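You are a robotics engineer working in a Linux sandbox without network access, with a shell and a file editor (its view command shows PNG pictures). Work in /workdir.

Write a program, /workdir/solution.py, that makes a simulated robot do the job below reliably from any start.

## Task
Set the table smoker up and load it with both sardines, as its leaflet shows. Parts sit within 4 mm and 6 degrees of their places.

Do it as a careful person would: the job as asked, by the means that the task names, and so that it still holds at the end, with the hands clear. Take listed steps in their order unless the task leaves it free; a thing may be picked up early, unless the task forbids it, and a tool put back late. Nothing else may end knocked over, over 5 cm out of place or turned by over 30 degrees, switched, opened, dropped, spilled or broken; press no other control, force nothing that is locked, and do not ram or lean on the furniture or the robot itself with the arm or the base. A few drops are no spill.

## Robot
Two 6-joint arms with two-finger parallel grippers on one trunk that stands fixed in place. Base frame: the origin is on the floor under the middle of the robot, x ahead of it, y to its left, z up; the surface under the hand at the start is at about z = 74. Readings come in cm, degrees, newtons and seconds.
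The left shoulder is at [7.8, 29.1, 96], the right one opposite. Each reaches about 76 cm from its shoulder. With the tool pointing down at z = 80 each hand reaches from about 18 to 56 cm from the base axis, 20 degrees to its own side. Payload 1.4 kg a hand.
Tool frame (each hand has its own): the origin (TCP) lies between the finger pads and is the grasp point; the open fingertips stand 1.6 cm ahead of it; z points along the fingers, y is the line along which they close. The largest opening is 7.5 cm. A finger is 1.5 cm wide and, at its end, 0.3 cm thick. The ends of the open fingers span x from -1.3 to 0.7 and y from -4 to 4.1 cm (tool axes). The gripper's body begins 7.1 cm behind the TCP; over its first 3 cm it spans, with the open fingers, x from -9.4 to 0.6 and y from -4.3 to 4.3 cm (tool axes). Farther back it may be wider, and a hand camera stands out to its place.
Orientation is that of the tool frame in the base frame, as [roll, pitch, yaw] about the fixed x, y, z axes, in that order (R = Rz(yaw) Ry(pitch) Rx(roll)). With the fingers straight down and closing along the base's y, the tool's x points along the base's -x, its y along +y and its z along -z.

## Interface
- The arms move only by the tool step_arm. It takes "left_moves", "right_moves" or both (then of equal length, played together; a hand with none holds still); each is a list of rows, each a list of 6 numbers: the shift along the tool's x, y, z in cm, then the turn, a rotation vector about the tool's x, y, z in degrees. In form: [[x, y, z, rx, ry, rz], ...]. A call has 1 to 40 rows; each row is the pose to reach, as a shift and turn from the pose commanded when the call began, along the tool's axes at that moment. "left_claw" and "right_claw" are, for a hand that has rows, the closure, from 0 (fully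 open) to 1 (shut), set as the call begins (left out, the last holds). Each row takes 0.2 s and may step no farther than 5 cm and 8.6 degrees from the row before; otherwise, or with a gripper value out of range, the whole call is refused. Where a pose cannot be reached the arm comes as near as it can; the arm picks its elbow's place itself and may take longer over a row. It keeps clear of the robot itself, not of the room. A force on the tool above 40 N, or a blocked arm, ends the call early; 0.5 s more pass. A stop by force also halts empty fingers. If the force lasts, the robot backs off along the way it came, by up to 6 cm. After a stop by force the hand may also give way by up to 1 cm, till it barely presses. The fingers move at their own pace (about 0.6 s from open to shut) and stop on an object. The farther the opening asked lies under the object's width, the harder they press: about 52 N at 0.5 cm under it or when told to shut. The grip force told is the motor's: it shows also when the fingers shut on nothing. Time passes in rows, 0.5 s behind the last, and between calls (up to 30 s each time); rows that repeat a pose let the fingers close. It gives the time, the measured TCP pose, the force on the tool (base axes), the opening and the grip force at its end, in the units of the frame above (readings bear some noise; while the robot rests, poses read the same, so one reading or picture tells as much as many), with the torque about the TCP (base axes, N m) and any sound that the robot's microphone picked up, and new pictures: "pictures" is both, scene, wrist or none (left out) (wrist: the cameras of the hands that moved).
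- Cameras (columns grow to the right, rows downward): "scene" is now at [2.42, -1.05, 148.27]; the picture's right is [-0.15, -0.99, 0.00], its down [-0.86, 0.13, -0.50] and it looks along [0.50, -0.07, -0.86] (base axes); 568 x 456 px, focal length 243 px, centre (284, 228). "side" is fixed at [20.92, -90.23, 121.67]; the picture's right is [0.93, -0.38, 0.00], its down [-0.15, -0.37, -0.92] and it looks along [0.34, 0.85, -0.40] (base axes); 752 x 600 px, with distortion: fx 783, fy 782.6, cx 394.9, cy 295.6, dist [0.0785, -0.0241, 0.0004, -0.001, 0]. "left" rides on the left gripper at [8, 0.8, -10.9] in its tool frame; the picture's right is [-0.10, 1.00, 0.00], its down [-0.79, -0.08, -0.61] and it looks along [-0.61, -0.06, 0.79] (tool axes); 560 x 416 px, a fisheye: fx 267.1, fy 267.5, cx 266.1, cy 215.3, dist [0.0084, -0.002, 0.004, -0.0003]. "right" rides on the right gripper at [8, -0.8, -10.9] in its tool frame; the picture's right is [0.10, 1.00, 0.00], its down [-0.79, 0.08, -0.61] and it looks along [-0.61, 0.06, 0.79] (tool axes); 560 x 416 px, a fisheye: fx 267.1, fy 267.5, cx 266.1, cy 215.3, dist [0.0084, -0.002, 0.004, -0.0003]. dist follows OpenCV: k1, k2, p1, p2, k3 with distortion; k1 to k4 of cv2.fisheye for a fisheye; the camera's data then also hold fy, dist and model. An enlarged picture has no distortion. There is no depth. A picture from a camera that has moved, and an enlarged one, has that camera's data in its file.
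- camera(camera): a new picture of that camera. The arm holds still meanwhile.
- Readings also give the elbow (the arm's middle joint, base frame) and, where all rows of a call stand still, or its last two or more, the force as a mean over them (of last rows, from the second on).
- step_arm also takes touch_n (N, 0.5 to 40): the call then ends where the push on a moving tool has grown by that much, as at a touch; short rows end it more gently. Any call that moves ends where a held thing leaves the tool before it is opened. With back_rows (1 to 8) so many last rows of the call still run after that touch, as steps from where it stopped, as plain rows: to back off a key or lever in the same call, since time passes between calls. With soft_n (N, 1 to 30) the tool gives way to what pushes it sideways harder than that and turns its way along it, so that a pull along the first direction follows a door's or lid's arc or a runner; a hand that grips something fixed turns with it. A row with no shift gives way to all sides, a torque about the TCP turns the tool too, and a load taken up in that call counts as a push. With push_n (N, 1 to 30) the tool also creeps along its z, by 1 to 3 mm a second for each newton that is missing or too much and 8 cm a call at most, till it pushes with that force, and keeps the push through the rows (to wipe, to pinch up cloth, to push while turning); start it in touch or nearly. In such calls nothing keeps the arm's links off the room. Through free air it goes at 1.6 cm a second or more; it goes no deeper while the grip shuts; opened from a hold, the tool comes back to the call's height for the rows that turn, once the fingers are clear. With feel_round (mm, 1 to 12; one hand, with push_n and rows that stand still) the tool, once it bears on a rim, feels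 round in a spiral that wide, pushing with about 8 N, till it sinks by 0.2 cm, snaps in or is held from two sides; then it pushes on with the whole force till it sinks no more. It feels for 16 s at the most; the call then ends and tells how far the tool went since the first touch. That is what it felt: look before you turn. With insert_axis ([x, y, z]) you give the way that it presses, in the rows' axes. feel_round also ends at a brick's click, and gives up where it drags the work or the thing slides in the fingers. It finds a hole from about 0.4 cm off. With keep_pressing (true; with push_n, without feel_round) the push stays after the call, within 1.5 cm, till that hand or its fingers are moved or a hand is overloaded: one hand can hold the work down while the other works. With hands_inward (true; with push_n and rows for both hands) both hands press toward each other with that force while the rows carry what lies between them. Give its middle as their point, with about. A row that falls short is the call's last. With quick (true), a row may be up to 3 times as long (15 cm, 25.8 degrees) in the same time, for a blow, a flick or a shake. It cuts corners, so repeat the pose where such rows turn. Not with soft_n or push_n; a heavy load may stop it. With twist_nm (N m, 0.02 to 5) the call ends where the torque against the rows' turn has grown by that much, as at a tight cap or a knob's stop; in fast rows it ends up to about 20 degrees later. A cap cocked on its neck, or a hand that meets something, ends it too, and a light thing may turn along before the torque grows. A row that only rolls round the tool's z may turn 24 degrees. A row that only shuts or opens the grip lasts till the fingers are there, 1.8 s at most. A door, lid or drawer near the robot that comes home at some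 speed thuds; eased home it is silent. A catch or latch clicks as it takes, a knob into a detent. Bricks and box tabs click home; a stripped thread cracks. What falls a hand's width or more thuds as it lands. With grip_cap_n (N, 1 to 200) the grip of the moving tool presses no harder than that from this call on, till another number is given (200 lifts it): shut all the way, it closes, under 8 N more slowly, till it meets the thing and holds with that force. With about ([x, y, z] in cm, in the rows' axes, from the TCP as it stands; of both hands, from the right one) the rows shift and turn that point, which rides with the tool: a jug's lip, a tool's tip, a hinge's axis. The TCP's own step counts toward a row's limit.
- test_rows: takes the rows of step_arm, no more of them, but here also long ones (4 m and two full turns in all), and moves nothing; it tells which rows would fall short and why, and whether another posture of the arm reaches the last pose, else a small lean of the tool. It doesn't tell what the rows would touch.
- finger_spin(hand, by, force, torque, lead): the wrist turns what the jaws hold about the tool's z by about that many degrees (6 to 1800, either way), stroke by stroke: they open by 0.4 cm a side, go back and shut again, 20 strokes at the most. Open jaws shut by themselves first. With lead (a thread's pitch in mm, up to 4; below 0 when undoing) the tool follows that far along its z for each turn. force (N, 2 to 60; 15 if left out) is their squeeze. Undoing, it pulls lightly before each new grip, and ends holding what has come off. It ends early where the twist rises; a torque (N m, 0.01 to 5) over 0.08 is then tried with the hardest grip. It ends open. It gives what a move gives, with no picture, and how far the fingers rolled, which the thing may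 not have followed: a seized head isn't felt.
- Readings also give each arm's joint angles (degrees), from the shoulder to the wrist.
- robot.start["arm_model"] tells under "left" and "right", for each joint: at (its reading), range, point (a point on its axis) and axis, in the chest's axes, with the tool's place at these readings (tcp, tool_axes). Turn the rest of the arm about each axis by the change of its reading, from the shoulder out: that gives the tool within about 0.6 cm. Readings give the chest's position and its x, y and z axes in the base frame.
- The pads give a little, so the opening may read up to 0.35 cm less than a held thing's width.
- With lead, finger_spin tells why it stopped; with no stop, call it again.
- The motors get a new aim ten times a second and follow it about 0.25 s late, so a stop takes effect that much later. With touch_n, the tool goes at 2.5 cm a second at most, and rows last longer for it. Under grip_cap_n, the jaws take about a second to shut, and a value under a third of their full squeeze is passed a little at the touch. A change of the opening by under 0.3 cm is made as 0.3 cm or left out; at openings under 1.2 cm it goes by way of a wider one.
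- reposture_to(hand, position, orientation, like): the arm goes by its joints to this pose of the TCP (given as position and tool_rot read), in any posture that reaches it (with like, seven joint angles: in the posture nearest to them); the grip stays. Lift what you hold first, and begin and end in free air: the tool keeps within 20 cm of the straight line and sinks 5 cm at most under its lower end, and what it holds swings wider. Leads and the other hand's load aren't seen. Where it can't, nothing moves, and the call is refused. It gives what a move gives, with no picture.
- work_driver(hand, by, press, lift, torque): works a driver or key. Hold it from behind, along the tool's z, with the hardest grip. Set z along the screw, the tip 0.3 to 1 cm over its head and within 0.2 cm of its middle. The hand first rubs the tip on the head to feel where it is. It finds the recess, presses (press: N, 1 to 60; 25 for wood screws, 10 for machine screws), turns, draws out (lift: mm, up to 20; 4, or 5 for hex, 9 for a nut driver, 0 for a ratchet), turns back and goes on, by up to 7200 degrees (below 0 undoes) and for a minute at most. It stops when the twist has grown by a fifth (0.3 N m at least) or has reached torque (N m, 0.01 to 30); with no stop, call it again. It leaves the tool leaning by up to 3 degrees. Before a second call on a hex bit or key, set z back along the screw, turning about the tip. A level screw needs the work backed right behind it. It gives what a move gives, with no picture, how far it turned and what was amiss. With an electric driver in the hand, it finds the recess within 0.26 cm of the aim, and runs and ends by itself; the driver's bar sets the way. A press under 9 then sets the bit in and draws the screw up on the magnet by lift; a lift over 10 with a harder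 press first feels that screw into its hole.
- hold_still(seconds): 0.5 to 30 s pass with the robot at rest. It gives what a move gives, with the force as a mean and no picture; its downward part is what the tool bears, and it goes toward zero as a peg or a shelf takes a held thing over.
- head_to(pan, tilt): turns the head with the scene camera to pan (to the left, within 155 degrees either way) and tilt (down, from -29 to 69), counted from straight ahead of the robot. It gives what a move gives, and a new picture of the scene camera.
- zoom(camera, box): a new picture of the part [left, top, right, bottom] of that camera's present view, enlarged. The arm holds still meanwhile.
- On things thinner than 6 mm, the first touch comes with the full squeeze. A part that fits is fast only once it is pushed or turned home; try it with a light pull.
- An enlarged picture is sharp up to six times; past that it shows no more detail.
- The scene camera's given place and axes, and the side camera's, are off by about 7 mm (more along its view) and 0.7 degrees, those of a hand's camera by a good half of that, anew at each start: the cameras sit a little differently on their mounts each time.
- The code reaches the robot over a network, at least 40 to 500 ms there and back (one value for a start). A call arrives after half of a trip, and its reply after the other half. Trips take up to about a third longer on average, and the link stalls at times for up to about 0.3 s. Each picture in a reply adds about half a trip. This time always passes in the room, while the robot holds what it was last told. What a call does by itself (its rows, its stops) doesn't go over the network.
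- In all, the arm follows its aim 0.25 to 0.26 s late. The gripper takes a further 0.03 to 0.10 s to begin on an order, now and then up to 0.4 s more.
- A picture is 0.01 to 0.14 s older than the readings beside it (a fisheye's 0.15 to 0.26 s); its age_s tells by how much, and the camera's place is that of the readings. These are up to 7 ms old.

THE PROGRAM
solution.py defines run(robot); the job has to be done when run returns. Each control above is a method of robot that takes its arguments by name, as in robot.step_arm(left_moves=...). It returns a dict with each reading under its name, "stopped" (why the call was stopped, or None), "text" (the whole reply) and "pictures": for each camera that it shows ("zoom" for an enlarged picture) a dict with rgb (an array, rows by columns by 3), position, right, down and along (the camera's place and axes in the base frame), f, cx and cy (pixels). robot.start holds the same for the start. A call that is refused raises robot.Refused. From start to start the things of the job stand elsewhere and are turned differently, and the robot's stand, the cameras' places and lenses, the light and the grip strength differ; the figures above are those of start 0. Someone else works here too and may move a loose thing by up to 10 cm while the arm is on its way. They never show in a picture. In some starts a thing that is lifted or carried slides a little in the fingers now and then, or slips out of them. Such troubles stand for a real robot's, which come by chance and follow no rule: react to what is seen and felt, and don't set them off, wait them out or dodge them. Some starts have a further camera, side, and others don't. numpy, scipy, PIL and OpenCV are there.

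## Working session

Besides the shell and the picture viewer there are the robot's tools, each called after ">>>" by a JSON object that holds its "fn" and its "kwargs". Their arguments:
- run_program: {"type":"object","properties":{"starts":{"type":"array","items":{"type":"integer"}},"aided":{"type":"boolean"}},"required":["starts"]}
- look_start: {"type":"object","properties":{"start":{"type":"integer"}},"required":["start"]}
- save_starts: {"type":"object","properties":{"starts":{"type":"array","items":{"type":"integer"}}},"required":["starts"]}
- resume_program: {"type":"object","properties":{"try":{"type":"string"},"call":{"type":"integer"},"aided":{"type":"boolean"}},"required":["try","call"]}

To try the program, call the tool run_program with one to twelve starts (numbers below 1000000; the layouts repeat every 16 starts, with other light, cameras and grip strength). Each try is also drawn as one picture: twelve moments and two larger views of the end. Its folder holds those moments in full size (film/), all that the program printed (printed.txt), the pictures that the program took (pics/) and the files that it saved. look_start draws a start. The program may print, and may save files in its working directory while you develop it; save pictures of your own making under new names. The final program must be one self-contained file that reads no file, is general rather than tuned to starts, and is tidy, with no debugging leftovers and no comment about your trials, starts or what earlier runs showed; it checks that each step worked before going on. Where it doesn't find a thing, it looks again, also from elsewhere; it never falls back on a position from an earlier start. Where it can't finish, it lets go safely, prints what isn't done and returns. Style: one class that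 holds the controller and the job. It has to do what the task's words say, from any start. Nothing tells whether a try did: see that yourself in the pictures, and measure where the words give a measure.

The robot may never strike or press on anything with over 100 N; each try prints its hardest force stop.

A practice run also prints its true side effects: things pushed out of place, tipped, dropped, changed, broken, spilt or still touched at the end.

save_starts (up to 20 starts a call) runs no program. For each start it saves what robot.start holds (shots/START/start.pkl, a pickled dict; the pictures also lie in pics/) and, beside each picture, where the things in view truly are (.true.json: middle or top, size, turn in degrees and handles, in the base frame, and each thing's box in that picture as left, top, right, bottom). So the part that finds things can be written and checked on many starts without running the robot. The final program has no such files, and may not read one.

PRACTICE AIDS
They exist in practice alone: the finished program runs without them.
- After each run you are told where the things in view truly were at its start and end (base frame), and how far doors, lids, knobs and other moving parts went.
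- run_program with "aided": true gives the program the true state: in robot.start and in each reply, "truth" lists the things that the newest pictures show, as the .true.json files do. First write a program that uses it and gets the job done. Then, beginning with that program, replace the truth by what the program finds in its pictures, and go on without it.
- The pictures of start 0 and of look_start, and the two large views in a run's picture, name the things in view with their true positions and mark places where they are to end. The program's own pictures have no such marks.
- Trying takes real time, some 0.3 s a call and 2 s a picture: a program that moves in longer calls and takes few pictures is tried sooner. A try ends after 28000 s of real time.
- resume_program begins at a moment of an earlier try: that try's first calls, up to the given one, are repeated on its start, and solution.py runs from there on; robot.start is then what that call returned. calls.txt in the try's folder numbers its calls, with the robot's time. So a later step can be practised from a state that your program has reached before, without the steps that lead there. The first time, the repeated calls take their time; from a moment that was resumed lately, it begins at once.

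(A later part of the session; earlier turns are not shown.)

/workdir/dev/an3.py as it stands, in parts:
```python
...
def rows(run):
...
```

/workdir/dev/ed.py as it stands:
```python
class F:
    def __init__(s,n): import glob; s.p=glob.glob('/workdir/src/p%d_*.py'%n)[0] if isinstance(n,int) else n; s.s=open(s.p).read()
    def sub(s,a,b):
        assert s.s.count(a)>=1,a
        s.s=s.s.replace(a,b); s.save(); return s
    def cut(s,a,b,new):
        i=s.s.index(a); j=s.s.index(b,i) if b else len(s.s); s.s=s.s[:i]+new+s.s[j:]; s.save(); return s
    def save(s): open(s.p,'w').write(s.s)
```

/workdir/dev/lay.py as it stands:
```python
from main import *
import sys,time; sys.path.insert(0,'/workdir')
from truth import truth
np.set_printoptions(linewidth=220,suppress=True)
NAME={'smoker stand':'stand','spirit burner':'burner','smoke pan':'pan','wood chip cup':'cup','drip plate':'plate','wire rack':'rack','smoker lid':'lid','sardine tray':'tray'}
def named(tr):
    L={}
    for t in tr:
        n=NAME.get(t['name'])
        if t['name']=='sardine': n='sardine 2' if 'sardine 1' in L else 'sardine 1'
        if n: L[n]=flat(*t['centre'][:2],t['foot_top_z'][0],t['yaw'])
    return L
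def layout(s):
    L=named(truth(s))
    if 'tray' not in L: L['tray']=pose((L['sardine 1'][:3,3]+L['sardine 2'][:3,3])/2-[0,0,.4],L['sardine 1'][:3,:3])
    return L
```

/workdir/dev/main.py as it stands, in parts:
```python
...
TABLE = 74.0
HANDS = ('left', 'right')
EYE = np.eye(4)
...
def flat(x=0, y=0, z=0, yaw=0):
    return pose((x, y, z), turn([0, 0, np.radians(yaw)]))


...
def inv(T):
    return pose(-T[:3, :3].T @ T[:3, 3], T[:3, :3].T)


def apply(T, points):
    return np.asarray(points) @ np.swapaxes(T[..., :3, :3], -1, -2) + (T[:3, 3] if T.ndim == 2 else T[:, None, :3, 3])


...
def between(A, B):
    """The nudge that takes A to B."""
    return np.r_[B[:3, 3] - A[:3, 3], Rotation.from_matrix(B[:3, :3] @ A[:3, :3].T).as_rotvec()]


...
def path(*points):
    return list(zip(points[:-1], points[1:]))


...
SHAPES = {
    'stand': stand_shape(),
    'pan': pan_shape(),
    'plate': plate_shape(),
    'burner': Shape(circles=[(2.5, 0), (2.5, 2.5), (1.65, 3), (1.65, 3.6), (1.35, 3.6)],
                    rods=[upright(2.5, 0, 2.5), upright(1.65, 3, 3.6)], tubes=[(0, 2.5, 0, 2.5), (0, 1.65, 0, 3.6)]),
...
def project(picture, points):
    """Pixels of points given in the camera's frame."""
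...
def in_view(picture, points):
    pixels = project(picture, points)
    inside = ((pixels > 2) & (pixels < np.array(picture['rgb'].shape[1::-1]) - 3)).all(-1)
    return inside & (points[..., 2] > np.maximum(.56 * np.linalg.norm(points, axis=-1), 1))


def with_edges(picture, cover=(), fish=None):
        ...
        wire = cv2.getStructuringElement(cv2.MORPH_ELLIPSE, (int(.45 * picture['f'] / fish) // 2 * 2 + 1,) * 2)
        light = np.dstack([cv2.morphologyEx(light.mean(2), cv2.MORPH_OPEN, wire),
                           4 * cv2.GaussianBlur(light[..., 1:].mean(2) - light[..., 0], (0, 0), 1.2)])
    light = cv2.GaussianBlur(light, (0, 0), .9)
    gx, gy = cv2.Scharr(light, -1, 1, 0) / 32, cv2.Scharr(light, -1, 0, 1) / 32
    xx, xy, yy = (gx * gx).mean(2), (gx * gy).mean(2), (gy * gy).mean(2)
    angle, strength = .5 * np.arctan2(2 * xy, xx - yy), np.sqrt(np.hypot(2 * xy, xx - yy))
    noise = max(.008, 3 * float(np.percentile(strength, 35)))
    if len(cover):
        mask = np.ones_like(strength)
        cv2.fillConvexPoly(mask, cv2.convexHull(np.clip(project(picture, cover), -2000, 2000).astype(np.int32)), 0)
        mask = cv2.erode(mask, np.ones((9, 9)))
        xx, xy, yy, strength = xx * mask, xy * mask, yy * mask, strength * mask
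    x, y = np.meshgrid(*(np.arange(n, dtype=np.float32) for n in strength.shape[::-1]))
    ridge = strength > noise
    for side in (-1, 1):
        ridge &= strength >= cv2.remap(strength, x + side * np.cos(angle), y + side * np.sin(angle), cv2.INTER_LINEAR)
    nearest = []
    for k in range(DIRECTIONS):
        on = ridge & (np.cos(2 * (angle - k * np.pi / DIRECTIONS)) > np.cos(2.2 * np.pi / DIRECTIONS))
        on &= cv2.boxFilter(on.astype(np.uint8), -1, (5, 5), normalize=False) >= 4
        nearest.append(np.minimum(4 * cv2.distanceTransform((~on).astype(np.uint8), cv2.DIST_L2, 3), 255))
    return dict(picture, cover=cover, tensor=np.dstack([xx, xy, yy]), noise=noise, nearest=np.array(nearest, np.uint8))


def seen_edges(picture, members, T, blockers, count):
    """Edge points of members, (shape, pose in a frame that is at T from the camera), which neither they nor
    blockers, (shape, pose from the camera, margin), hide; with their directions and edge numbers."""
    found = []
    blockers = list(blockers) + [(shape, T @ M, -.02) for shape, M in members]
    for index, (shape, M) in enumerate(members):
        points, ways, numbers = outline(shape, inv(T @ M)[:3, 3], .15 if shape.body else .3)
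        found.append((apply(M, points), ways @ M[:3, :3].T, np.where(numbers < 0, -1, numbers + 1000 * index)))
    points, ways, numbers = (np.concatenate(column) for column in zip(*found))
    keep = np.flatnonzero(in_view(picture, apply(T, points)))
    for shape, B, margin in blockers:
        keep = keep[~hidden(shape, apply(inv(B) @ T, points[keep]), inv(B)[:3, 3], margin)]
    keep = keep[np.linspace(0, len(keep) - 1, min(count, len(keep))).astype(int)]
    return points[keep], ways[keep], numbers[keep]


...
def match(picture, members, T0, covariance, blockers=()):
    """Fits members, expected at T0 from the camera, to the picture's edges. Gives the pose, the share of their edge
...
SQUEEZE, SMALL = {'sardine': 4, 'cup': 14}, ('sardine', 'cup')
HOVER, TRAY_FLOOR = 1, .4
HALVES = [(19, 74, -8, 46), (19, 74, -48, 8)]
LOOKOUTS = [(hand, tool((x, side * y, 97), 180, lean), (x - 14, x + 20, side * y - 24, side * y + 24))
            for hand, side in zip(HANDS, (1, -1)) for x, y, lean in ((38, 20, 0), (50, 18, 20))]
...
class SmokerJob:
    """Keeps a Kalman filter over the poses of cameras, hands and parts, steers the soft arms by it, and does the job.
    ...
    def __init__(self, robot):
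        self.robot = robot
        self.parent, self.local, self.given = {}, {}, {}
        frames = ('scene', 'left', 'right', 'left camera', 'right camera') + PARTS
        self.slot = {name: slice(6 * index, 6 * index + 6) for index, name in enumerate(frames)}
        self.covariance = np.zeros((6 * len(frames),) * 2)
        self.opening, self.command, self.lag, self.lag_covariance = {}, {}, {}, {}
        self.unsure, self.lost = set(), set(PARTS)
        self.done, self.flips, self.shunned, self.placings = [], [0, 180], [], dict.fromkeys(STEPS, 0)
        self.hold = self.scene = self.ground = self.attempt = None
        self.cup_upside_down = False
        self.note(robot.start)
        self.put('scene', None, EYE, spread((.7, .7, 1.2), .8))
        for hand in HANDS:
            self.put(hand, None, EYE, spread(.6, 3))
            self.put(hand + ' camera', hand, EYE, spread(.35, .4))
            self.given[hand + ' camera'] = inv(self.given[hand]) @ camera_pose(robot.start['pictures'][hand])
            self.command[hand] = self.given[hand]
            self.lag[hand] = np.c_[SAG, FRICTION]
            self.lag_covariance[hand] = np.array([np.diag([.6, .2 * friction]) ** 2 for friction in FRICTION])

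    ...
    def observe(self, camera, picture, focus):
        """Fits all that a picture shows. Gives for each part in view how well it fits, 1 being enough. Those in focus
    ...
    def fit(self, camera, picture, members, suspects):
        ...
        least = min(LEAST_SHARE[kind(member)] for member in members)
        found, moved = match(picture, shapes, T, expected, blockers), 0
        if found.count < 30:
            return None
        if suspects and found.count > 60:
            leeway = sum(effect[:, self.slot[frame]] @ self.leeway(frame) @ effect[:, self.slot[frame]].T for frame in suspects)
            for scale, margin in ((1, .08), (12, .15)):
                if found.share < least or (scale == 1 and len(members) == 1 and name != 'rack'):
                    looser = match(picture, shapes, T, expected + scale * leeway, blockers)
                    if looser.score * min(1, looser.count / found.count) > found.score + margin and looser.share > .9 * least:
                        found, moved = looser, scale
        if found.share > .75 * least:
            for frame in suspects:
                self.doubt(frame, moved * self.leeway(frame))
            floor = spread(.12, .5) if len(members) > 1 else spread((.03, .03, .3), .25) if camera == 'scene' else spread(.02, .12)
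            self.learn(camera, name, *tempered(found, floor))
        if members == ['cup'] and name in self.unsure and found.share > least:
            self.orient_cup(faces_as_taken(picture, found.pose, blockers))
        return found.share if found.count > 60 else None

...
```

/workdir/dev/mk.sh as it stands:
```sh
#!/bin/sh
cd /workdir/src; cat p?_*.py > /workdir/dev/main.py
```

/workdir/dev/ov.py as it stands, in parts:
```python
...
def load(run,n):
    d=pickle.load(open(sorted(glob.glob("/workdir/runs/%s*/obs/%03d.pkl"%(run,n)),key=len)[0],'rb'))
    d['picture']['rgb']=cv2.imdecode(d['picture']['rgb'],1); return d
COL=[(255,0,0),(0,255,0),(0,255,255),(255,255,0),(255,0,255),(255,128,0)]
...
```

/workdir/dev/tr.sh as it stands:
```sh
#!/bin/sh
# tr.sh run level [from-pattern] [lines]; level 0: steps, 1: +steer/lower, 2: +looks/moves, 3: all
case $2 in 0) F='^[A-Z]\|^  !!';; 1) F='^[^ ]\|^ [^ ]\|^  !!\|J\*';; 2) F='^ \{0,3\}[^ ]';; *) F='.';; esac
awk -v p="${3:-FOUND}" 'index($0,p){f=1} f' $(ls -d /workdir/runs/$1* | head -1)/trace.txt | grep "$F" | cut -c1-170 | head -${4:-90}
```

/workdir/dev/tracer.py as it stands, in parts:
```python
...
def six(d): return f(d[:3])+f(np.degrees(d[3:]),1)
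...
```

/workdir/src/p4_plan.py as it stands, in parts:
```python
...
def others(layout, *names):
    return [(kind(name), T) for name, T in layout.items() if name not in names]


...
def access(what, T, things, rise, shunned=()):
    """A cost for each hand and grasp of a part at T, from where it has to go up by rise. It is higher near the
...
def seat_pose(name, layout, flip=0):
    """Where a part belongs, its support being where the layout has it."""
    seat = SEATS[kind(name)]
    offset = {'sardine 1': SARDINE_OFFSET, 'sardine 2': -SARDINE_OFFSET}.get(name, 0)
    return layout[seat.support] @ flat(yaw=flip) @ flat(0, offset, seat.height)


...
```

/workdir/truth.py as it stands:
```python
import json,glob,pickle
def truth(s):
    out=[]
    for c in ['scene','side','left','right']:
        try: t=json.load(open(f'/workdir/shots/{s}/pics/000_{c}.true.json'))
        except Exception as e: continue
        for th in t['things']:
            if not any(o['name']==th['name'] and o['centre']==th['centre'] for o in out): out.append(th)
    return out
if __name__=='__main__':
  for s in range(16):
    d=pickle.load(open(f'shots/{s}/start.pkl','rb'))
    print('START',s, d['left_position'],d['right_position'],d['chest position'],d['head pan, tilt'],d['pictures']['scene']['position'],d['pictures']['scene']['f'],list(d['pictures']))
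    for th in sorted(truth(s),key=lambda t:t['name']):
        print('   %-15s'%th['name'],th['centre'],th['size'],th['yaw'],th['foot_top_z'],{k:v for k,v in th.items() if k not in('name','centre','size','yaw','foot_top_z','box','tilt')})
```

View /workdir/runs/028_start55/film.png

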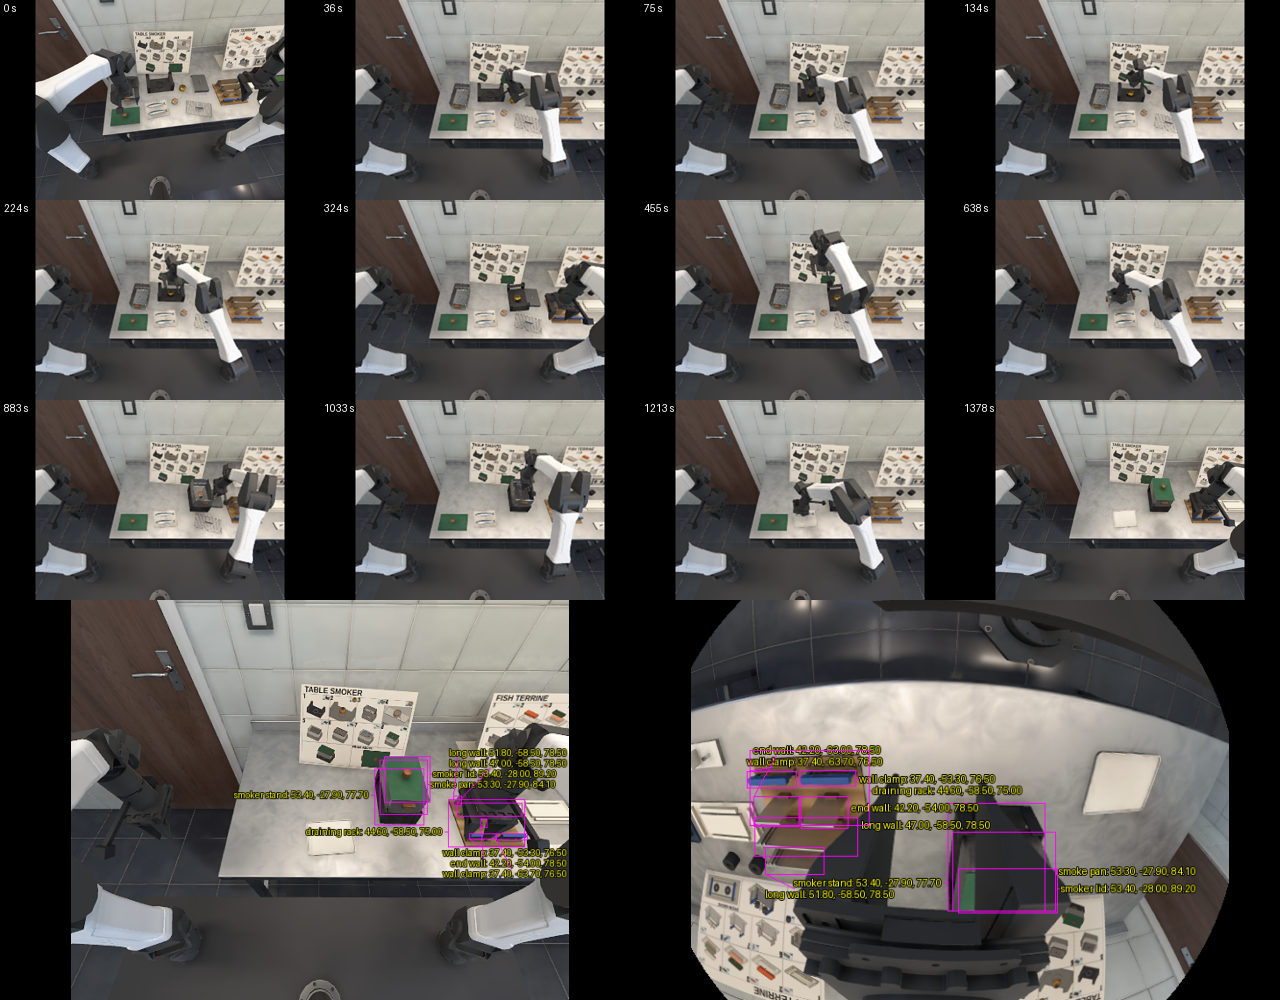

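```bash
cd /workdir/dev; cat > t_hand.py <<'EOF'
from tracer import *
import glob,sys
R=sys.argv[1]
for n in range(int(sys.argv[2]),int(sys.argv[3])):
    d=pickle.load(open('/workdir/runs/%s/obs/%03d.pkl'%(R,n),'rb')); st=pickle.loads(d['state'])
    h=sys.argv[4]; c=st['covariance']; i={'left':6,'right':12}[h]
    print(n,d['camera'][0],six(between(EYE,st['local'][h])),'sd',six(np.sqrt(np.diag(c)[i:i+6])))
EOF
python t_hand.py 028_start55 50 76 right; python ov.py 028_start55 a.png c3 k.8 55 57 59 60 61 62
```

```text
50 r [.91 -.50 .64][1.6 4.0 2.0] sd [.17 .21 .12][0.3 0.3 0.4]
51 r [.85 -.41 .60][1.3 3.8 2.1] sd [.18 .22 .13][0.4 0.3 0.5]
52 r [.93 -.41 .63][1.4 3.9 2.0] sd [.34 .37 .32][0.7 0.7 0.7]
53 r [1.13 -.27 .85][1.6 4.7 1.8] sd [.30 .30 .22][0.5 0.5 0.7]
54 r [1.25 -.32 .91][2.0 4.8 1.4] sd [.27 .26 .19][0.5 0.5 0.7]
55 r [1.26 -.37 .93][1.9 4.8 1.4] sd [.29 .27 .23][0.7 0.7 0.8]
56 r [1.26 -.37 .93][1.9 4.8 1.5] sd [.32 .30 .27][0.8 0.8 0.9]
57 r [1.26 -.37 .93][1.9 4.8 1.4] sd [.36 .34 .31][0.9 0.9 1.0]
58 r [1.26 -.37 .93][1.9 4.8 1.4] sd [.38 .36 .34][1.0 1.0 1.1]
59 r [1.26 -.37 .93][1.9 4.8 1.4] sd [.40 .39 .36][1.1 1.1 1.2]
60 r [1.26 -.37 .93][1.9 4.8 1.4] sd [.41 .39 .37][1.1 1.1 1.2]
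61 r [1.26 -.37 .93][1.9 4.8 1.4] sd [.41 .40 .37][1.1 1.1 1.2]
62 r [4.81 .51 5.92][-0.0 0.8 3.7] sd [.61 .78 .47][1.0 0.7 1.2]
63 r [7.16 2.49 11.35][-1.4 -4.7 5.4] sd [.84 1.03 .62][1.4 1.0 1.7]
64 s [7.16 2.49 11.34][-1.4 -4.7 5.4] sd [1.15 1.29 1.00][2.6 2.5 2.8]
65 s [7.16 2.49 11.34][-1.4 -4.7 5.4] sd [1.15 1.29 1.00][2.6 2.5 2.8]
66 s [7.16 2.49 11.35][-1.4 -4.7 5.4] sd [1.15 1.29 1.00][2.6 2.5 2.8]
67 s [7.18 2.51 11.33][-1.4 -4.7 5.4] sd [1.15 1.29 1.00][2.6 2.5 2.8]
68 s [7.18 2.53 11.33][-1.4 -4.7 5.3] sd [1.15 1.29 1.00][2.6 2.5 2.8]
69 l [7.18 2.55 11.33][-1.4 -4.7 5.2] sd [1.15 1.30 1.01][2.6 2.5 2.8]
70 l [7.17 2.53 11.35][-1.4 -4.7 5.3] sd [1.15 1.30 1.01][2.6 2.5 2.8]
71 r [7.13 2.54 11.37][-1.3 -4.7 5.4] sd [1.30 1.43 1.17][3.0 2.9 3.2]
72 r [10.30 2.81 12.49][-5.5 2.1 10.1] sd [.98 1.19 1.05][2.1 1.7 1.8]
73 s [10.30 2.81 12.48][-5.5 2.0 10.2] sd [1.17 1.35 1.23][2.6 2.4 2.4]
74 s [10.30 2.81 12.48][-5.5 2.0 10.2] sd [1.17 1.35 1.23][2.6 2.4 2.4]
75 s [10.30 2.84 12.48][-5.5 2.0 10.0] sd [1.17 1.35 1.23][2.6 2.4 2.4]
```

View /workdir/v/a.png

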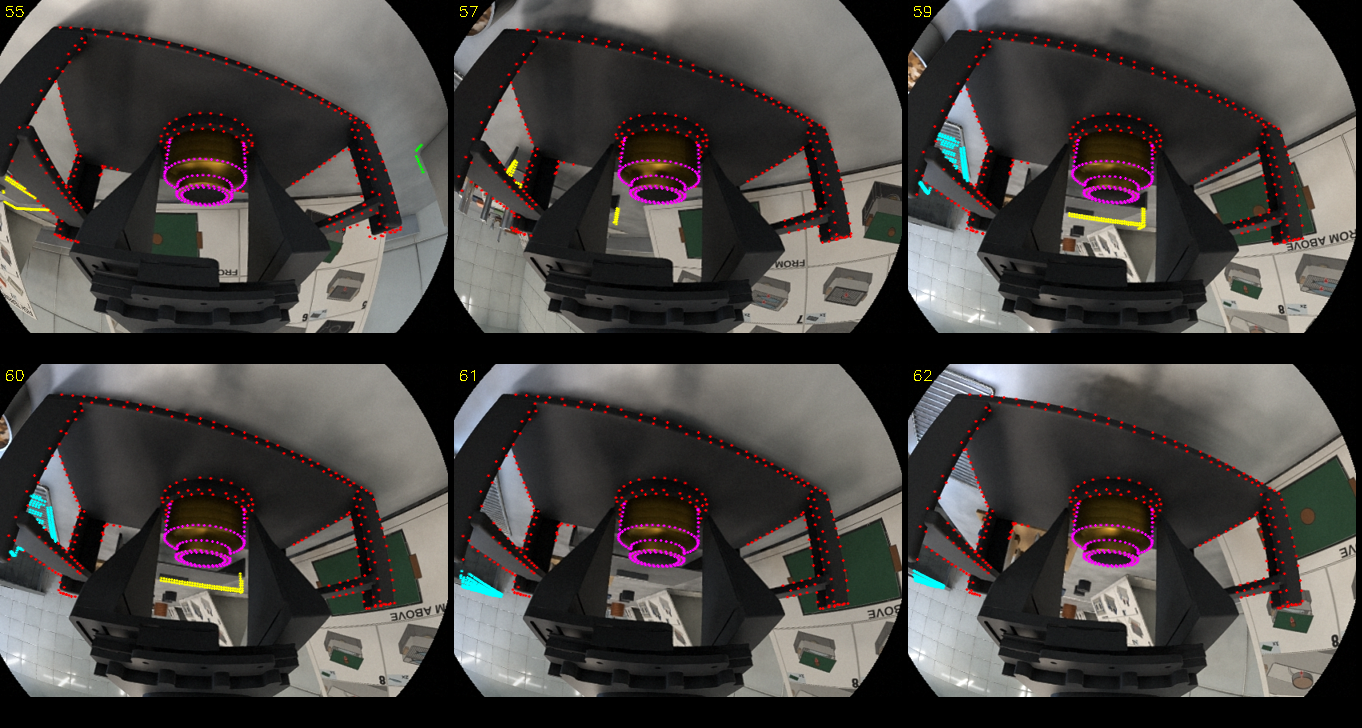

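```bash
cd /workdir; python - <<'EOF'
import glob,re,numpy as np,os
n=0;rows=[]
for R in sorted(glob.glob('runs/0[12]*')):
    if not os.path.exists(R+'/trace.txt') or int(R[5:8])<15 or int(R[5:8]) in(22,23,26,27): continue
    L=[l for l in open(R+'/trace.txt') if l[0].isupper()]; n+=1; goal=None
    for i,l in enumerate(L):
        m=re.match(r'(SEAT|PUT) (.*?) (far |NEAR )?\[(.*?)\]',l)
        if m: goal=(m[1],np.array(m[4].split(),float))
        if l.startswith('PICK'): goal=None
        m=re.match(r'DROP (.*) from (\S+) \[(.*?)\]',l)
        if m:
            p=np.array(m[3].split(),float); f=[x for x in L[i+1:i+4] if x.startswith('FOUND')]
            rows.append((m[1].split()[0],round(np.linalg.norm(p[:2]-goal[1][:2]),1) if goal else 'lift',float(m[2]),R[5:],'%.0f %.0f'%tuple(p[:2]),f[0][6:26].strip() if f else ''))
print(n,len(rows))
for r in sorted(rows,key=lambda r:r[0]): print(*r)
EOF
python -c "import mujoco" 2>&1 | tail -1
```

```text
61 37
burner 19.4 82.6 020_start59 44 -12 
burner 18.2 83.7 021_start58 45 -18 missing {'burner'}
burner lift 77.2 021_start75 47 -12 
cup 22.9 88.9 017_start14 33 -22 
cup lift 77.4 019_start31 31 -12 
cup lift 81.0 019_start31 45 -6 
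cup lift 81.0 019_start35 48 5 
cup lift 77.6 025_start45 30 -7 
cup 14.0 90.7 025_start47 32 -11 cup[39 -5]0 missing
cup lift 78.2 028_start90 38 -17 
lid lift 78.9 017_start14 36 19 
lid lift 77.6 028_start54 35 31 
pan lift 78.3 018_start18 45 23 
pan lift 78.3 019_start34 45 24 
pan lift 79.4 028_start67 54 30 
plate lift 78.0 020_start39 56 -38 
plate 13.5 84.7 028_start55 56 -39 
plate 20.3 91.5 028_start64 56 -34 
plate lift 78.4 028_start90 59 -34 
rack 23.4 89.0 019_start29 37 -24 
rack 23.3 82.9 019_start29 37 -24 
rack lift 77.9 020_start38 35 -24 
rack 23.0 85.1 025_start45 37 -24 
sardine 14.0 88.1 028_start64 40 -3 sar[46 4]-103 missin
sardine 0.9 91.2 028_start67 48 -4 sar[43 -5]-104 missi
stand lift 81.7 018_start18 47 -3 
stand lift 81.8 020_start39 62 -16 
stand lift 80.8 020_start39 61 -20 
stand lift 79.7 021_start38 56 5 
stand lift 79.5 021_start57 57 -6 
stand lift 77.8 025_start46 57 -5 
stand lift 78.5 025_start74 61 -8 
stand lift 79.7 028_start55 61 -8 
stand lift 80.1 028_start55 62 -8 
stand lift 77.0 028_start89 61 3 
stand lift 77.2 028_start89 57 -5 
stand lift 79.6 028_start90 64 -11 
```

```bash
cd /workdir/dev; cat > t_cramp.py <<'EOF'
from lay import *
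rng=np.random.default_rng(0)
S=flat(47,-6,TABLE,-105); L={'stand':S}; L['burner']=seat_pose('burner',L); L['pan']=seat_pose('pan',L)
out=[]
for y in np.arange(-3.3,3.4,1.1):
    row=''
    for x in np.arange(-6.6,6.7,1.1):
        T=L['pan']@flat(x,y,.3+.5*(np.hypot(x,y)<5)); c=access('cup',T,others(L),3).min(); row+='%5.1f'%c
    print(row)
for n in ('cup','plate','rack'): L[n]=seat_pose(n,L)
for y in np.arange(0,4.3,.5):
    row='%.1f '%y
    for yaw in range(-30,31,5):
        T=L['pan']@flat(0,y,4.4,yaw); p=apply(inv(L['pan'])@T,np.r_[[(x,s*r,0) for x,r in SHAPES['sardine'].body for s in(-1,1)],[(7,1.4,0),(7,-1.4,0)]])
        row+='%5.1f'%access('sardine',T,others(L),3).min() if np.abs(p[:,1]).max()<5.62 else '    .'
    print(row)
EOF
OMP_NUM_THREADS=1 python t_cramp.py
```

```text
  inf  inf  inf  0.4  0.2  0.2  0.2  0.2  0.2  0.2  inf  inf  inf
  inf  inf  inf  0.2  0.0  0.0  0.0  0.0  0.0  0.0  inf  inf  inf
  inf  inf  inf  0.2  0.1  0.0  0.0  0.0  0.0  0.1  inf  inf  inf
  inf  0.3  0.3  0.1  0.1  0.1  0.0  0.0  0.0  0.1  0.1  0.2  0.2
  inf  inf  0.5  0.1  0.1  0.1  0.1  0.1  0.1  0.1  0.5  inf  inf
  inf  inf  0.5  0.3  0.1  0.1  0.1  0.1  0.1  0.3  0.5  inf  inf
  inf  inf  0.9  0.5  0.3  0.3  0.3  0.3  0.3  0.5  0.9  inf  inf
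0.0   0.1  0.1  0.1  0.1  0.1  0.1  0.1  0.1  0.1  0.1  0.1  0.2  0.2
0.5   0.3  0.1  0.1  0.1  0.1  0.1  0.1  0.1  0.1  0.1  0.2  0.2  0.3
1.0   inf  inf  1.8  0.2  0.1  0.1  0.1  0.1  0.1  0.2  0.2  0.3    .
1.5   inf  inf  inf  inf  inf  inf  inf  1.3  0.9  0.7  0.5    .    .
2.0   inf  inf  inf  inf  inf  inf  inf  inf  inf  inf    .    .    .
2.5     .    .  0.9  0.5  0.3  0.3  0.9  0.3  0.3    .    .    .    .
3.0     .    .    .  0.5  0.3  0.3  inf  5.1  1.2    .    .    .    .
3.5     .    .    .    .  inf  inf  inf  inf    .    .    .    .    .
4.0     .    .    .    .    .  inf  inf    .    .    .    .    .    .
```

```bash
cd /workdir/dev; cat replay.py t_part.py; cat variants.py | head -30; cp main.py /tmp/main_old.py
```

```text
"""replay.py run [-v] [first last]: runs the estimator over a recorded tape"""
import sys,glob
from tracer import *
def replay(folder,verbose=False,first=0,last=9999,save=None):
    tape,cams=pickle.load(open(folder+'/tape.pkl','rb'))
    class R: start=dict(tape[0][1][0],pictures={h:dict(position=[0,0,0],right=[1,0,0],down=[0,1,0],along=[0,0,1]) for h in HANDS})
    class J(SmokerJob):
        jumps=[]; inobs=False
        def doubt(s,n,c):
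            if s.inobs and np.any(c): s.jumps.append(n)
            super().doubt(n,c)
    j=J(R); errs=[]; on=first==0
    for h in HANDS: j.given[h+' camera']=cams[h]
    for op,a,x in tape[6:]:
        if not on:
            if op=='observe' and a[1]>=first:
                for k,v in pickle.loads(pickle.load(open(folder+'/obs/%03d.pkl'%a[1],'rb'))['state']).items(): setattr(j,k,v)
                on=True
            else: continue
        j.unsure=set(x['unsure']); j.lost=set(x.get('lost',())); j.done=x.get('done',j.done)
        if x['given_scene'] is not None: j.given['scene']=x['given_scene']
        for n in set(j.local)-x['known']: del j.local[n]
        if op=='note': j.note(*a)
        elif op=='put':
            n,par,T,c,old=a
            if old is not None and n in j.local: T=j.relative(par,n)[0]@inv(old)@T
            j.put(n,par,T,c)
        elif op=='observe':
            cam,n,focus,truth=a
            if n>last: break
            p=pickle.load(open(folder+'/obs/%03d.pkl'%n,'rb'))['picture']; p['rgb']=cv2.imdecode(p['rgb'],1)
            j.jumps=[]; j.inobs=True; focus0=focus or ["stand"]; b=j.relative(cam,focus0[0])[0]; sh=j.observe(cam,p,focus); j.inobs=False
            e=rel_error(j,truth,*focus[:2]) if len(focus)>=2 and kind(focus[0]) in SEATS else None
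            if e and cam=='scene': errs.append((n,focus[0],e[0]))
            if verbose or j.jumps: print('#%d'%n,cam[0],' '.join('%s%s%.0f'%(k[:3],'*' if k in focus else ' ',100*v*LEAST_SHARE[kind(k)]) for k,v in sh.items() if k in focus or v<.6),'J'*bool(j.jumps),*j.jumps,six(between(b,j.relative(cam,focus0[0])[0])),'err'+f(e[0]) if e else '')
            if save and n in save: save[n]=dict(picture=p,after={k:inv(j.world(cam))@j.world(k) for k in j.local},opening=dict(j.opening))
        else: getattr(j,op)(*a)
    return errs
if __name__=='__main__':
    a=[x for x in sys.argv[1:] if x!='-v']; folder=sorted(glob.glob('/workdir/runs/%s*'%a[0]),key=len)[0]
    errs=replay(folder,'-v' in sys.argv,*map(int,a[1:]))
    for n in PARTS:
        E=np.array([e for _,k,e in errs if k==n])
        if len(E): print(n,len(E),'mean',f(E.mean(0)),'rms',f(np.sqrt((E**2).mean(0))),'max',f(np.abs(E).max(0)))
"""t_part.py variant parts runs : replayed errors while a part is seated; variant 'old' uses /tmp/main_old.py, else edits in variants.py"""
import sys,re,io,contextlib,glob,types
V=sys.argv[1]
src=open('/tmp/main_old.py' if V=='old' else 'main.py').read()
import variants
for v in V.split('+'):
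    for a,b in variants.V.get(v,()):
        assert a in src,a; src=src.replace(a,b)
m=types.ModuleType('main'); exec(src,m.__dict__); sys.modules['main']=m
import replay as rp
from tracer import *
for part in sys.argv[2].split(','):
  for R in sys.argv[3:]:
    t=open('/workdir/runs/%s/trace.txt'%R).read(); c=t.index('SEAT %s far'%part); a=t.rindex('PICK',0,c); b=t.find('PICK',c)
    n=[int(x) for x in re.findall(r'#(\d+) ',t[a:b])]; o=io.StringIO()
    with contextlib.redirect_stdout(o): errs=rp.replay('/workdir/runs/'+R,False,n[0],min(n[-1],n[0]+45))
    E=np.array([e for _,k,e in errs if k==part])
    print(part.replace(' ','')+R[9:],V,len(E),'J',o.getvalue().count('J'),'mean',f(E[1:,:3].mean(0)),'max',f(np.abs(E[1:,:3]).max(0)),flush=True)
V={'d3':[('DEPTH_ERROR = .4','DEPTH_ERROR = .3')],'d6':[('DEPTH_ERROR = .4','DEPTH_ERROR = .6')],'d9':[('DEPTH_ERROR = .4','DEPTH_ERROR = .9')]}
```

```bash
cd /workdir/dev; cat > _e.py <<'EOF'
from ed import F
f = F(3)
f.sub("""    if len(cover):
        mask = np.ones_like(strength)
        cv2.fillConvexPoly""", """    mask = np.ones_like(strength)
    if len(cover):
        cv2.fillConvexPoly""")
f.sub("return dict(picture, cover=cover, tensor=np.dstack([xx, xy, yy]), noise=noise, nearest=np.array(nearest, np.uint8))",
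      "return dict(picture, cover=cover, clear=mask > 0, tensor=np.dstack([xx, xy, yy]), noise=noise,\n                nearest=np.array(nearest, np.uint8))")
f.sub("""    keep = np.flatnonzero(in_view(picture, apply(T, points)))
""", """    keep = np.flatnonzero(in_view(picture, apply(T, points)))
    x, y = project(picture, apply(T, points[keep])).astype(int).T
    keep = keep[picture['clear'][y, x]]
""")
f = F(5)
f.sub("""                    looser = match(picture, shapes, T, expected + scale * leeway, blockers)
                    if looser.score * min(1, looser.count / found.count) > found.score + margin and looser.share > .9 * least:
""", """                    looser = match(picture, shapes, T, expected + scale * leeway, blockers)
                    jump = between(T, looser.pose)
                    likely = jump @ np.linalg.solve(expected + scale * leeway, jump) < FARTHEST_JUMP ** 2 and looser.share > .9 * least
                    if likely and looser.score * min(1, looser.count / found.count) > found.score + margin:
""")
f.sub("HOVER, TRAY_FLOOR = 1, .4\n", "HOVER, TRAY_FLOOR = 1, .4\nFARTHEST_JUMP = 99  # standard deviations\n")
EOF
python _e.py; sh mk.sh; sed -i "s/^    d\['picture'\]\['rgb'\]=cv2.imdecode(d\['picture'\]\['rgb'\],1); return d/    d['picture']['rgb']=cv2.imdecode(d['picture']['rgb'],1); d['picture']['clear']=np.ones(d['picture']['rgb'].shape[:2],bool); return d/" ov.py
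cat > t_jump.py <<'EOF'
"""replays the looks that had jumps, with old and new code"""
import sys,re,glob,types,os
def mod(p):
    src=open(p).read().replace("                        found, moved = looser, scale","                        J=between(T,looser.pose); LOG.append('%s x%d %.1fsd %.1fcm %.0fdeg sh%.0f>%.0f n%d>%d'%('+'.join(s[:4] for s in suspects),scale,np.sqrt(J@np.linalg.solve(expected+scale*leeway,J)),np.linalg.norm(J[:3]),np.degrees(np.linalg.norm(J[3:])),100*found.share,100*looser.share,found.count,looser.count)); found, moved = looser, scale")
    m=types.ModuleType('m'); m.LOG=[]; exec(src,m.__dict__); return m
import pickle,numpy as np
from ov import load
old,new=mod('/tmp/main_old.py'),mod('main.py')
for R in sys.argv[1:]:
    t=open('/workdir/runs/%s/trace.txt'%R).read()
    for n in re.findall(r'#(\d+) \w [^\n\[]*J',t):
        d=load(R,int(n)); out=[]
        for m in (old,new):
            j=m.SmokerJob.__new__(m.SmokerJob); j.__dict__.update(pickle.loads(d['state'])); j.cup_upside_down=False
            j.slot={n:slice(6*i,6*i+6) for i,n in enumerate(('scene','left','right','left camera','right camera')+m.PARTS)}
            m.LOG.clear(); j.observe(d['camera'],d['picture'],d['focus']); out.append('; '.join(m.LOG))
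        if 'x12' in out[0]+out[1] or bool(out[0])!=bool(out[1]) or max(map(float,re.findall(r'([\d.]+)sd',out[0])),default=0)>3.5: print(R[9:],n,d['camera'][0],out[0],'|','same' if out[0]==out[1] else out[1],flush=True)
EOF
export OMP_NUM_THREADS=1; python t_jump.py 028_start5{3,4,5,6} 028_start6{0,1} > /tmp/j1 & python t_jump.py 028_start6{2,3,4,7} 028_start{89,90} > /tmp/j2; wait; cat /tmp/j1 /tmp/j2 | cut -c1-170
```

```text
54 71 r cup x12 5.4sd 7.5cm 0deg sh0>74 n162>114 | same
54 113 s righ+plat x12 0.7sd 0.7cm 5deg sh72>88 n92>86 | same
55 34 r stan x12 4.9sd 4.9cm 11deg sh7>72 n600>557 | same
55 46 s stan x12 3.9sd 3.8cm 12deg sh15>52 n600>600 | same
55 47 s stan x1 4.7sd 1.1cm 10deg sh50>73 n600>600 | same
55 61 r righ x12 5.9sd 7.0cm 5deg sh0>54 n137>225 | 
55 62 r righ x12 6.4sd 6.9cm 7deg sh0>62 n124>154 | 
55 66 s stan x12 5.2sd 5.7cm 11deg sh20>58 n600>600 | same
55 132 r pan x1 4.0sd 1.7cm 0deg sh32>84 n600>600 | same
55 193 r plat x12 3.4sd 0.5cm 4deg sh54>77 n188>188 | same
55 194 r righ x12 2.3sd 2.6cm 1deg sh24>52 n526>592; plat x1 4.7sd 3.4cm 11deg sh63>78 n165>166; plat x12 2.9sd 3.3cm 8deg sh78>96 n166>170 | same
55 197 s stan x1 4.6sd 0.8cm 11deg sh39>70 n496>445 | same
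55 199 s plat x12 2.2sd 2.3cm 1deg sh36>96 n107>172 | same
55 235 r rack x1 3.0sd 0.4cm 9deg sh55>74 n535>479; righ x1 3.7sd 1.0cm 3deg sh37>51 n91>167; pan+righ x1 2.0sd 0.3cm 2deg sh56>64 n168>176 | rack x1 3.0sd 0.4cm 9deg sh5
55 236 s righ+rack x1 3.7sd 0.5cm 6deg sh37>74 n355>345 | same
55 296 r pan+righ x1 1.1sd 0.3cm 0deg sh61>62 n222>224 | 
56 245 l pan+left x1 1.7sd 0.3cm 1deg sh56>63 n172>169 | 
60 218 s righ+sard x12 1.4sd 0.3cm 9deg sh65>82 n91>88 | same
62 68 s righ+pan x1 3.6sd 1.0cm 2deg sh52>70 n261>260 | same
62 69 r righ x12 1.5sd 0.7cm 3deg sh44>67 n71>95 | 
62 72 s righ+pan x1 5.1sd 0.3cm 5deg sh58>85 n234>258 | same
62 79 r righ x1 4.8sd 0.3cm 4deg sh43>89 n61>134 | stan x1 2.3sd 0.6cm 4deg sh42>86 n80>139
62 81 r stan x12 0.7sd 0.3cm 4deg sh48>71 n79>165 | 
62 82 s stan x1 1.4sd 0.3cm 4deg sh60>68 n276>277; righ+pan x1 4.9sd 0.9cm 4deg sh58>86 n299>329 | same
62 85 r pan x1 3.8sd 0.5cm 1deg sh31>74 n210>137 | same
63 37 r stan x1 1.7sd 0.1cm 2deg sh54>80 n318>314; righ x1 2.8sd 0.7cm 2deg sh17>56 n236>239 | stan x1 1.7sd 0.1cm 2deg sh54>80 n318>314; righ x12 2.3sd 1.7cm 4deg sh16>7
63 42 r stan x1 5.7sd 1.8cm 4deg sh45>73 n600>600 | same
64 233 s righ+sard x12 1.9sd 0.4cm 13deg sh60>80 n103>100 | same
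64 284 r pan+righ x1 0.9sd 0.3cm 0deg sh59>61 n211>211 | 
67 51 l pan x12 5.3sd 7.2cm 0deg sh5>75 n600>587 | same
89 40 s stan x12 4.5sd 4.2cm 16deg sh8>78 n600>600 | same
89 48 l stan x12 3.5sd 0.4cm 13deg sh22>80 n539>571 | same
89 49 l stan x12 5.0sd 7.1cm 11deg sh9>69 n600>566 | same
89 157 r pan+righ x1 1.0sd 0.3cm 1deg sh52>60 n333>335 | 
89 178 r pan+righ x1 0.7sd 0.2cm 0deg sh73>64 n144>143 | 
89 243 r pan+righ x1 1.2sd 0.3cm 1deg sh63>70 n258>270 | 
89 260 l pan+left x1 3.4sd 0.8cm 2deg sh57>80 n167>173 | 
90 35 r stan x1 4.3sd 0.1cm 3deg sh52>87 n559>566 | same
90 39 s stan x12 5.2sd 5.3cm 13deg sh6>78 n600>600 | same
90 54 l pan x12 4.3sd 5.5cm 1deg sh18>67 n600>600 | same
90 249 r pan+righ x1 1.3sd 0.4cm 0deg sh42>63 n193>192 | 
90 253 r pan+righ x1 2.3sd 0.8cm 1deg sh21>54 n130>202 | 
90 259 r pan+righ x1 2.3sd 0.8cm 1deg sh36>59 n86>198 | 
```

```bash
cd /workdir/dev; cat > t_hmax.py <<'EOF'
from tracer import *
import glob
for R in sorted(glob.glob('/workdir/runs/02[58]*')):
    v=[]
    for p in sorted(glob.glob(R+'/obs/*.pkl'))[::2]:
        st=pickle.loads(pickle.load(open(p,'rb'))['state'])
        e=[between(EYE,st['local'][h]) for h in HANDS]
        v.append([max(np.linalg.norm(x[:3]) for x in e),np.degrees(max(np.linalg.norm(x[3:]) for x in e))])
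    v=np.array(v); print(R[-8:],f(np.median(v,0),1),f(v.max(0),1),end='; ')
EOF
python t_hmax.py; sh tr.sh 028_start62 2 "PICK pan" 200 | grep -v "^  move\|^  grip" | head -50 | cut -c1-140
```

```text
start123 [0.8 3.6] [1.5 7.0]; _start45 [0.6 2.9] [0.8 4.1]; _start46 [0.6 3.0] [10.7 9.4]; _start47 [0.6 3.8] [1.7 5.0]; _start48 [0.8 4.5] [1.7 7.2]; _start49 [1.0 3.8] [2.0 4.1]; _start50 [0.9 4.1] [1.1 4.7]; _start51 [1.1 4.0] [6.3 5.2]; _start52 [1.2 4.2] [1.4 4.5]; _start73 [1.1 3.4] [2.1 4.4]; _start74 [2.4 7.6] [2.7 8.4]; _start53 [0.9 4.9] [1.8 5.8]; _start54 [1.2 6.5] [2.0 7.1]; _start55 [1.2 4.4] [16.4 16.5]; _start56 [0.5 5.4] [0.7 6.3]; _start60 [1.2 5.4] [2.7 6.7]; _start61 [0.9 2.8] [1.2 3.6]; _start62 [0.8 4.7] [1.8 6.0]; _start63 [0.9 3.6] [2.2 5.1]; _start64 [1.1 4.1] [2.3 4.7]; _start67 [0.8 4.3] [1.1 5.1]; _start89 [0.8 2.8] [1.8 3.2]; _start90 [2.0 7.9] [2.0 8.5]; PICK pan left lean 10 [-0.0 5.7 7.1] side 101 t=186
   #44 l pan*62 [-2.06 -.44 1.14][-0.5 -2.1 -4.3] 
   #45 l pan*72 [.03 -.03 -.07][0.1 -0.1 -0.2] 
   #46 l pan*73 [.01 -.00 -.00][-0.0 -0.0 0.0] 
 steer left 0 [.14 .14] side 0.20 z[.25 .26]
 lower left 0.1 5 [.06 .05] side 0.08 z[-.12 -.05] F [-2 1 3]
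   #47 l pan*74 [-.03 .07 -.01][-0.1 0.2 0.2] 
   #48 l pan*71 [-.01 .05 .05][-0.2 0.5 0.5] 
PUT pan [52.0 8.0 74.0] 80
   #49 l pan*74 [-.01 .00 .01][-0.0 -0.0 0.0] 
   #50 s pan*84 [-.01 .02 .00][0.0 -0.0 0.1] 
   #51 l pan*71 [.00 .00 .02][-0.1 0.0 -0.0] 
   #52 s pan*81 [.00 .02 -.00][-0.0 -0.0 0.1] 
 lower pan -0.1 4 [-.29 .11] side 0.33 z[.02 .17] F [-8 4 1]
 relax left
   #53 l pan*74 [.18 -.13 .24][-0.7 0.3 0.1] 
   #54 s   
   #55 s   
   #56 s pan*82 [-.04 -.00 -.03][-0.0 -0.1 0.1] 
PICK pan right lean 35 [-0.1 5.7 7.1] side -100 t=261
   #57 r pan*4 [.77 1.01 .26][-0.4 -1.9 0.0] 
TROUBLE the pan is not where it was
   #58 s pan 10  
   #59 s pan 14  
   #60 s pan*6 [-.00 -.00 -.00][0.0 -0.0 -0.0] 
   #61 s pan*82 [.04 -.25 .16][0.1 0.1 0.1] 
FOUND pan[62 8]80 missing 
PICK pan right lean 50 [-2.2 5.7 7.0] side -100 t=285
   #62 r pan*68 [-.27 .32 .04][-0.3 0.4 -0.8] 
   #63 r pan*69 [-.25 -.10 -.22][-0.2 -0.1 0.1] 
   #64 r pan*63 [-.15 .24 -.10][-0.0 -0.2 -0.3] 
 steer right 3 [-.01 -.02] side 0.02 z[-.38 -.35]
 lower right 0.1 6 [.21 .06] side 0.24 z[-.45 -.37] F [-6 -3 2]
   #65 r pan*81 [.30 -.16 -.02][0.4 0.1 0.5] 
   #66 r pan*76 [-.02 -.03 .30][-0.2 1.0 -0.2] 
SEAT pan far [54.1 -11.2 80.2] strain 0.0
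   #67 r pan*78 [-.00 -.04 .03][-0.0 -0.1 0.1] 
   #68 s sta*76 panJ*70 handJ* [-.96 .20 .08][-0.2 0.0 -1.5] err[.07 .13 .27]-2.4
   #69 r pan*79 sta*69 handJ* [-.02 .01 .18][0.6 -0.1 -0.0] 
   #70 s sta*71 panJ*60 handJ* [-.85 .04 .05][-0.2 -0.7 -1.2] err[-.06 .22 .59]-3.1
   #71 r pan*76 [-.02 .02 .14][-0.1 -0.3 -0.1] 
   #72 s sta*64 panJ*85 handJ* [.26 .16 .11][-2.3 0.1 -4.0] err[.02 .14 .26]0.2
   #73 r pan*75 [-.01 .15 .21][-1.6 -0.2 0.1] 
   #74 s sta*68 pan*93 [.04 .02 .08][-0.3 0.7 -0.6] err[-.04 .10 .19]-0.1
 steer pan 6 [-.11 .05] side 0.14 z[-.11 .09]
 lower pan 0.2 11 [-.11 -.06] side 0.17 z[.03 .25] F [-1 -2 1]
   #75 r pan*74 [.01 .01 -.01][-0.0 -0.1 0.0] 
   #76 s sta*67 pan*92 [-.08 -.09 .13][0.1 0.1 -0.4] err[-.09 .09 .04]1.1
 lower pan 0.0 5 [-.20 .13] side 0.25 z[.17 .42] F [-1 -2 1]
   #77 r pan*72 staJ*86 [.03 .00 .01][-0.0 0.2 -0.1] 
```

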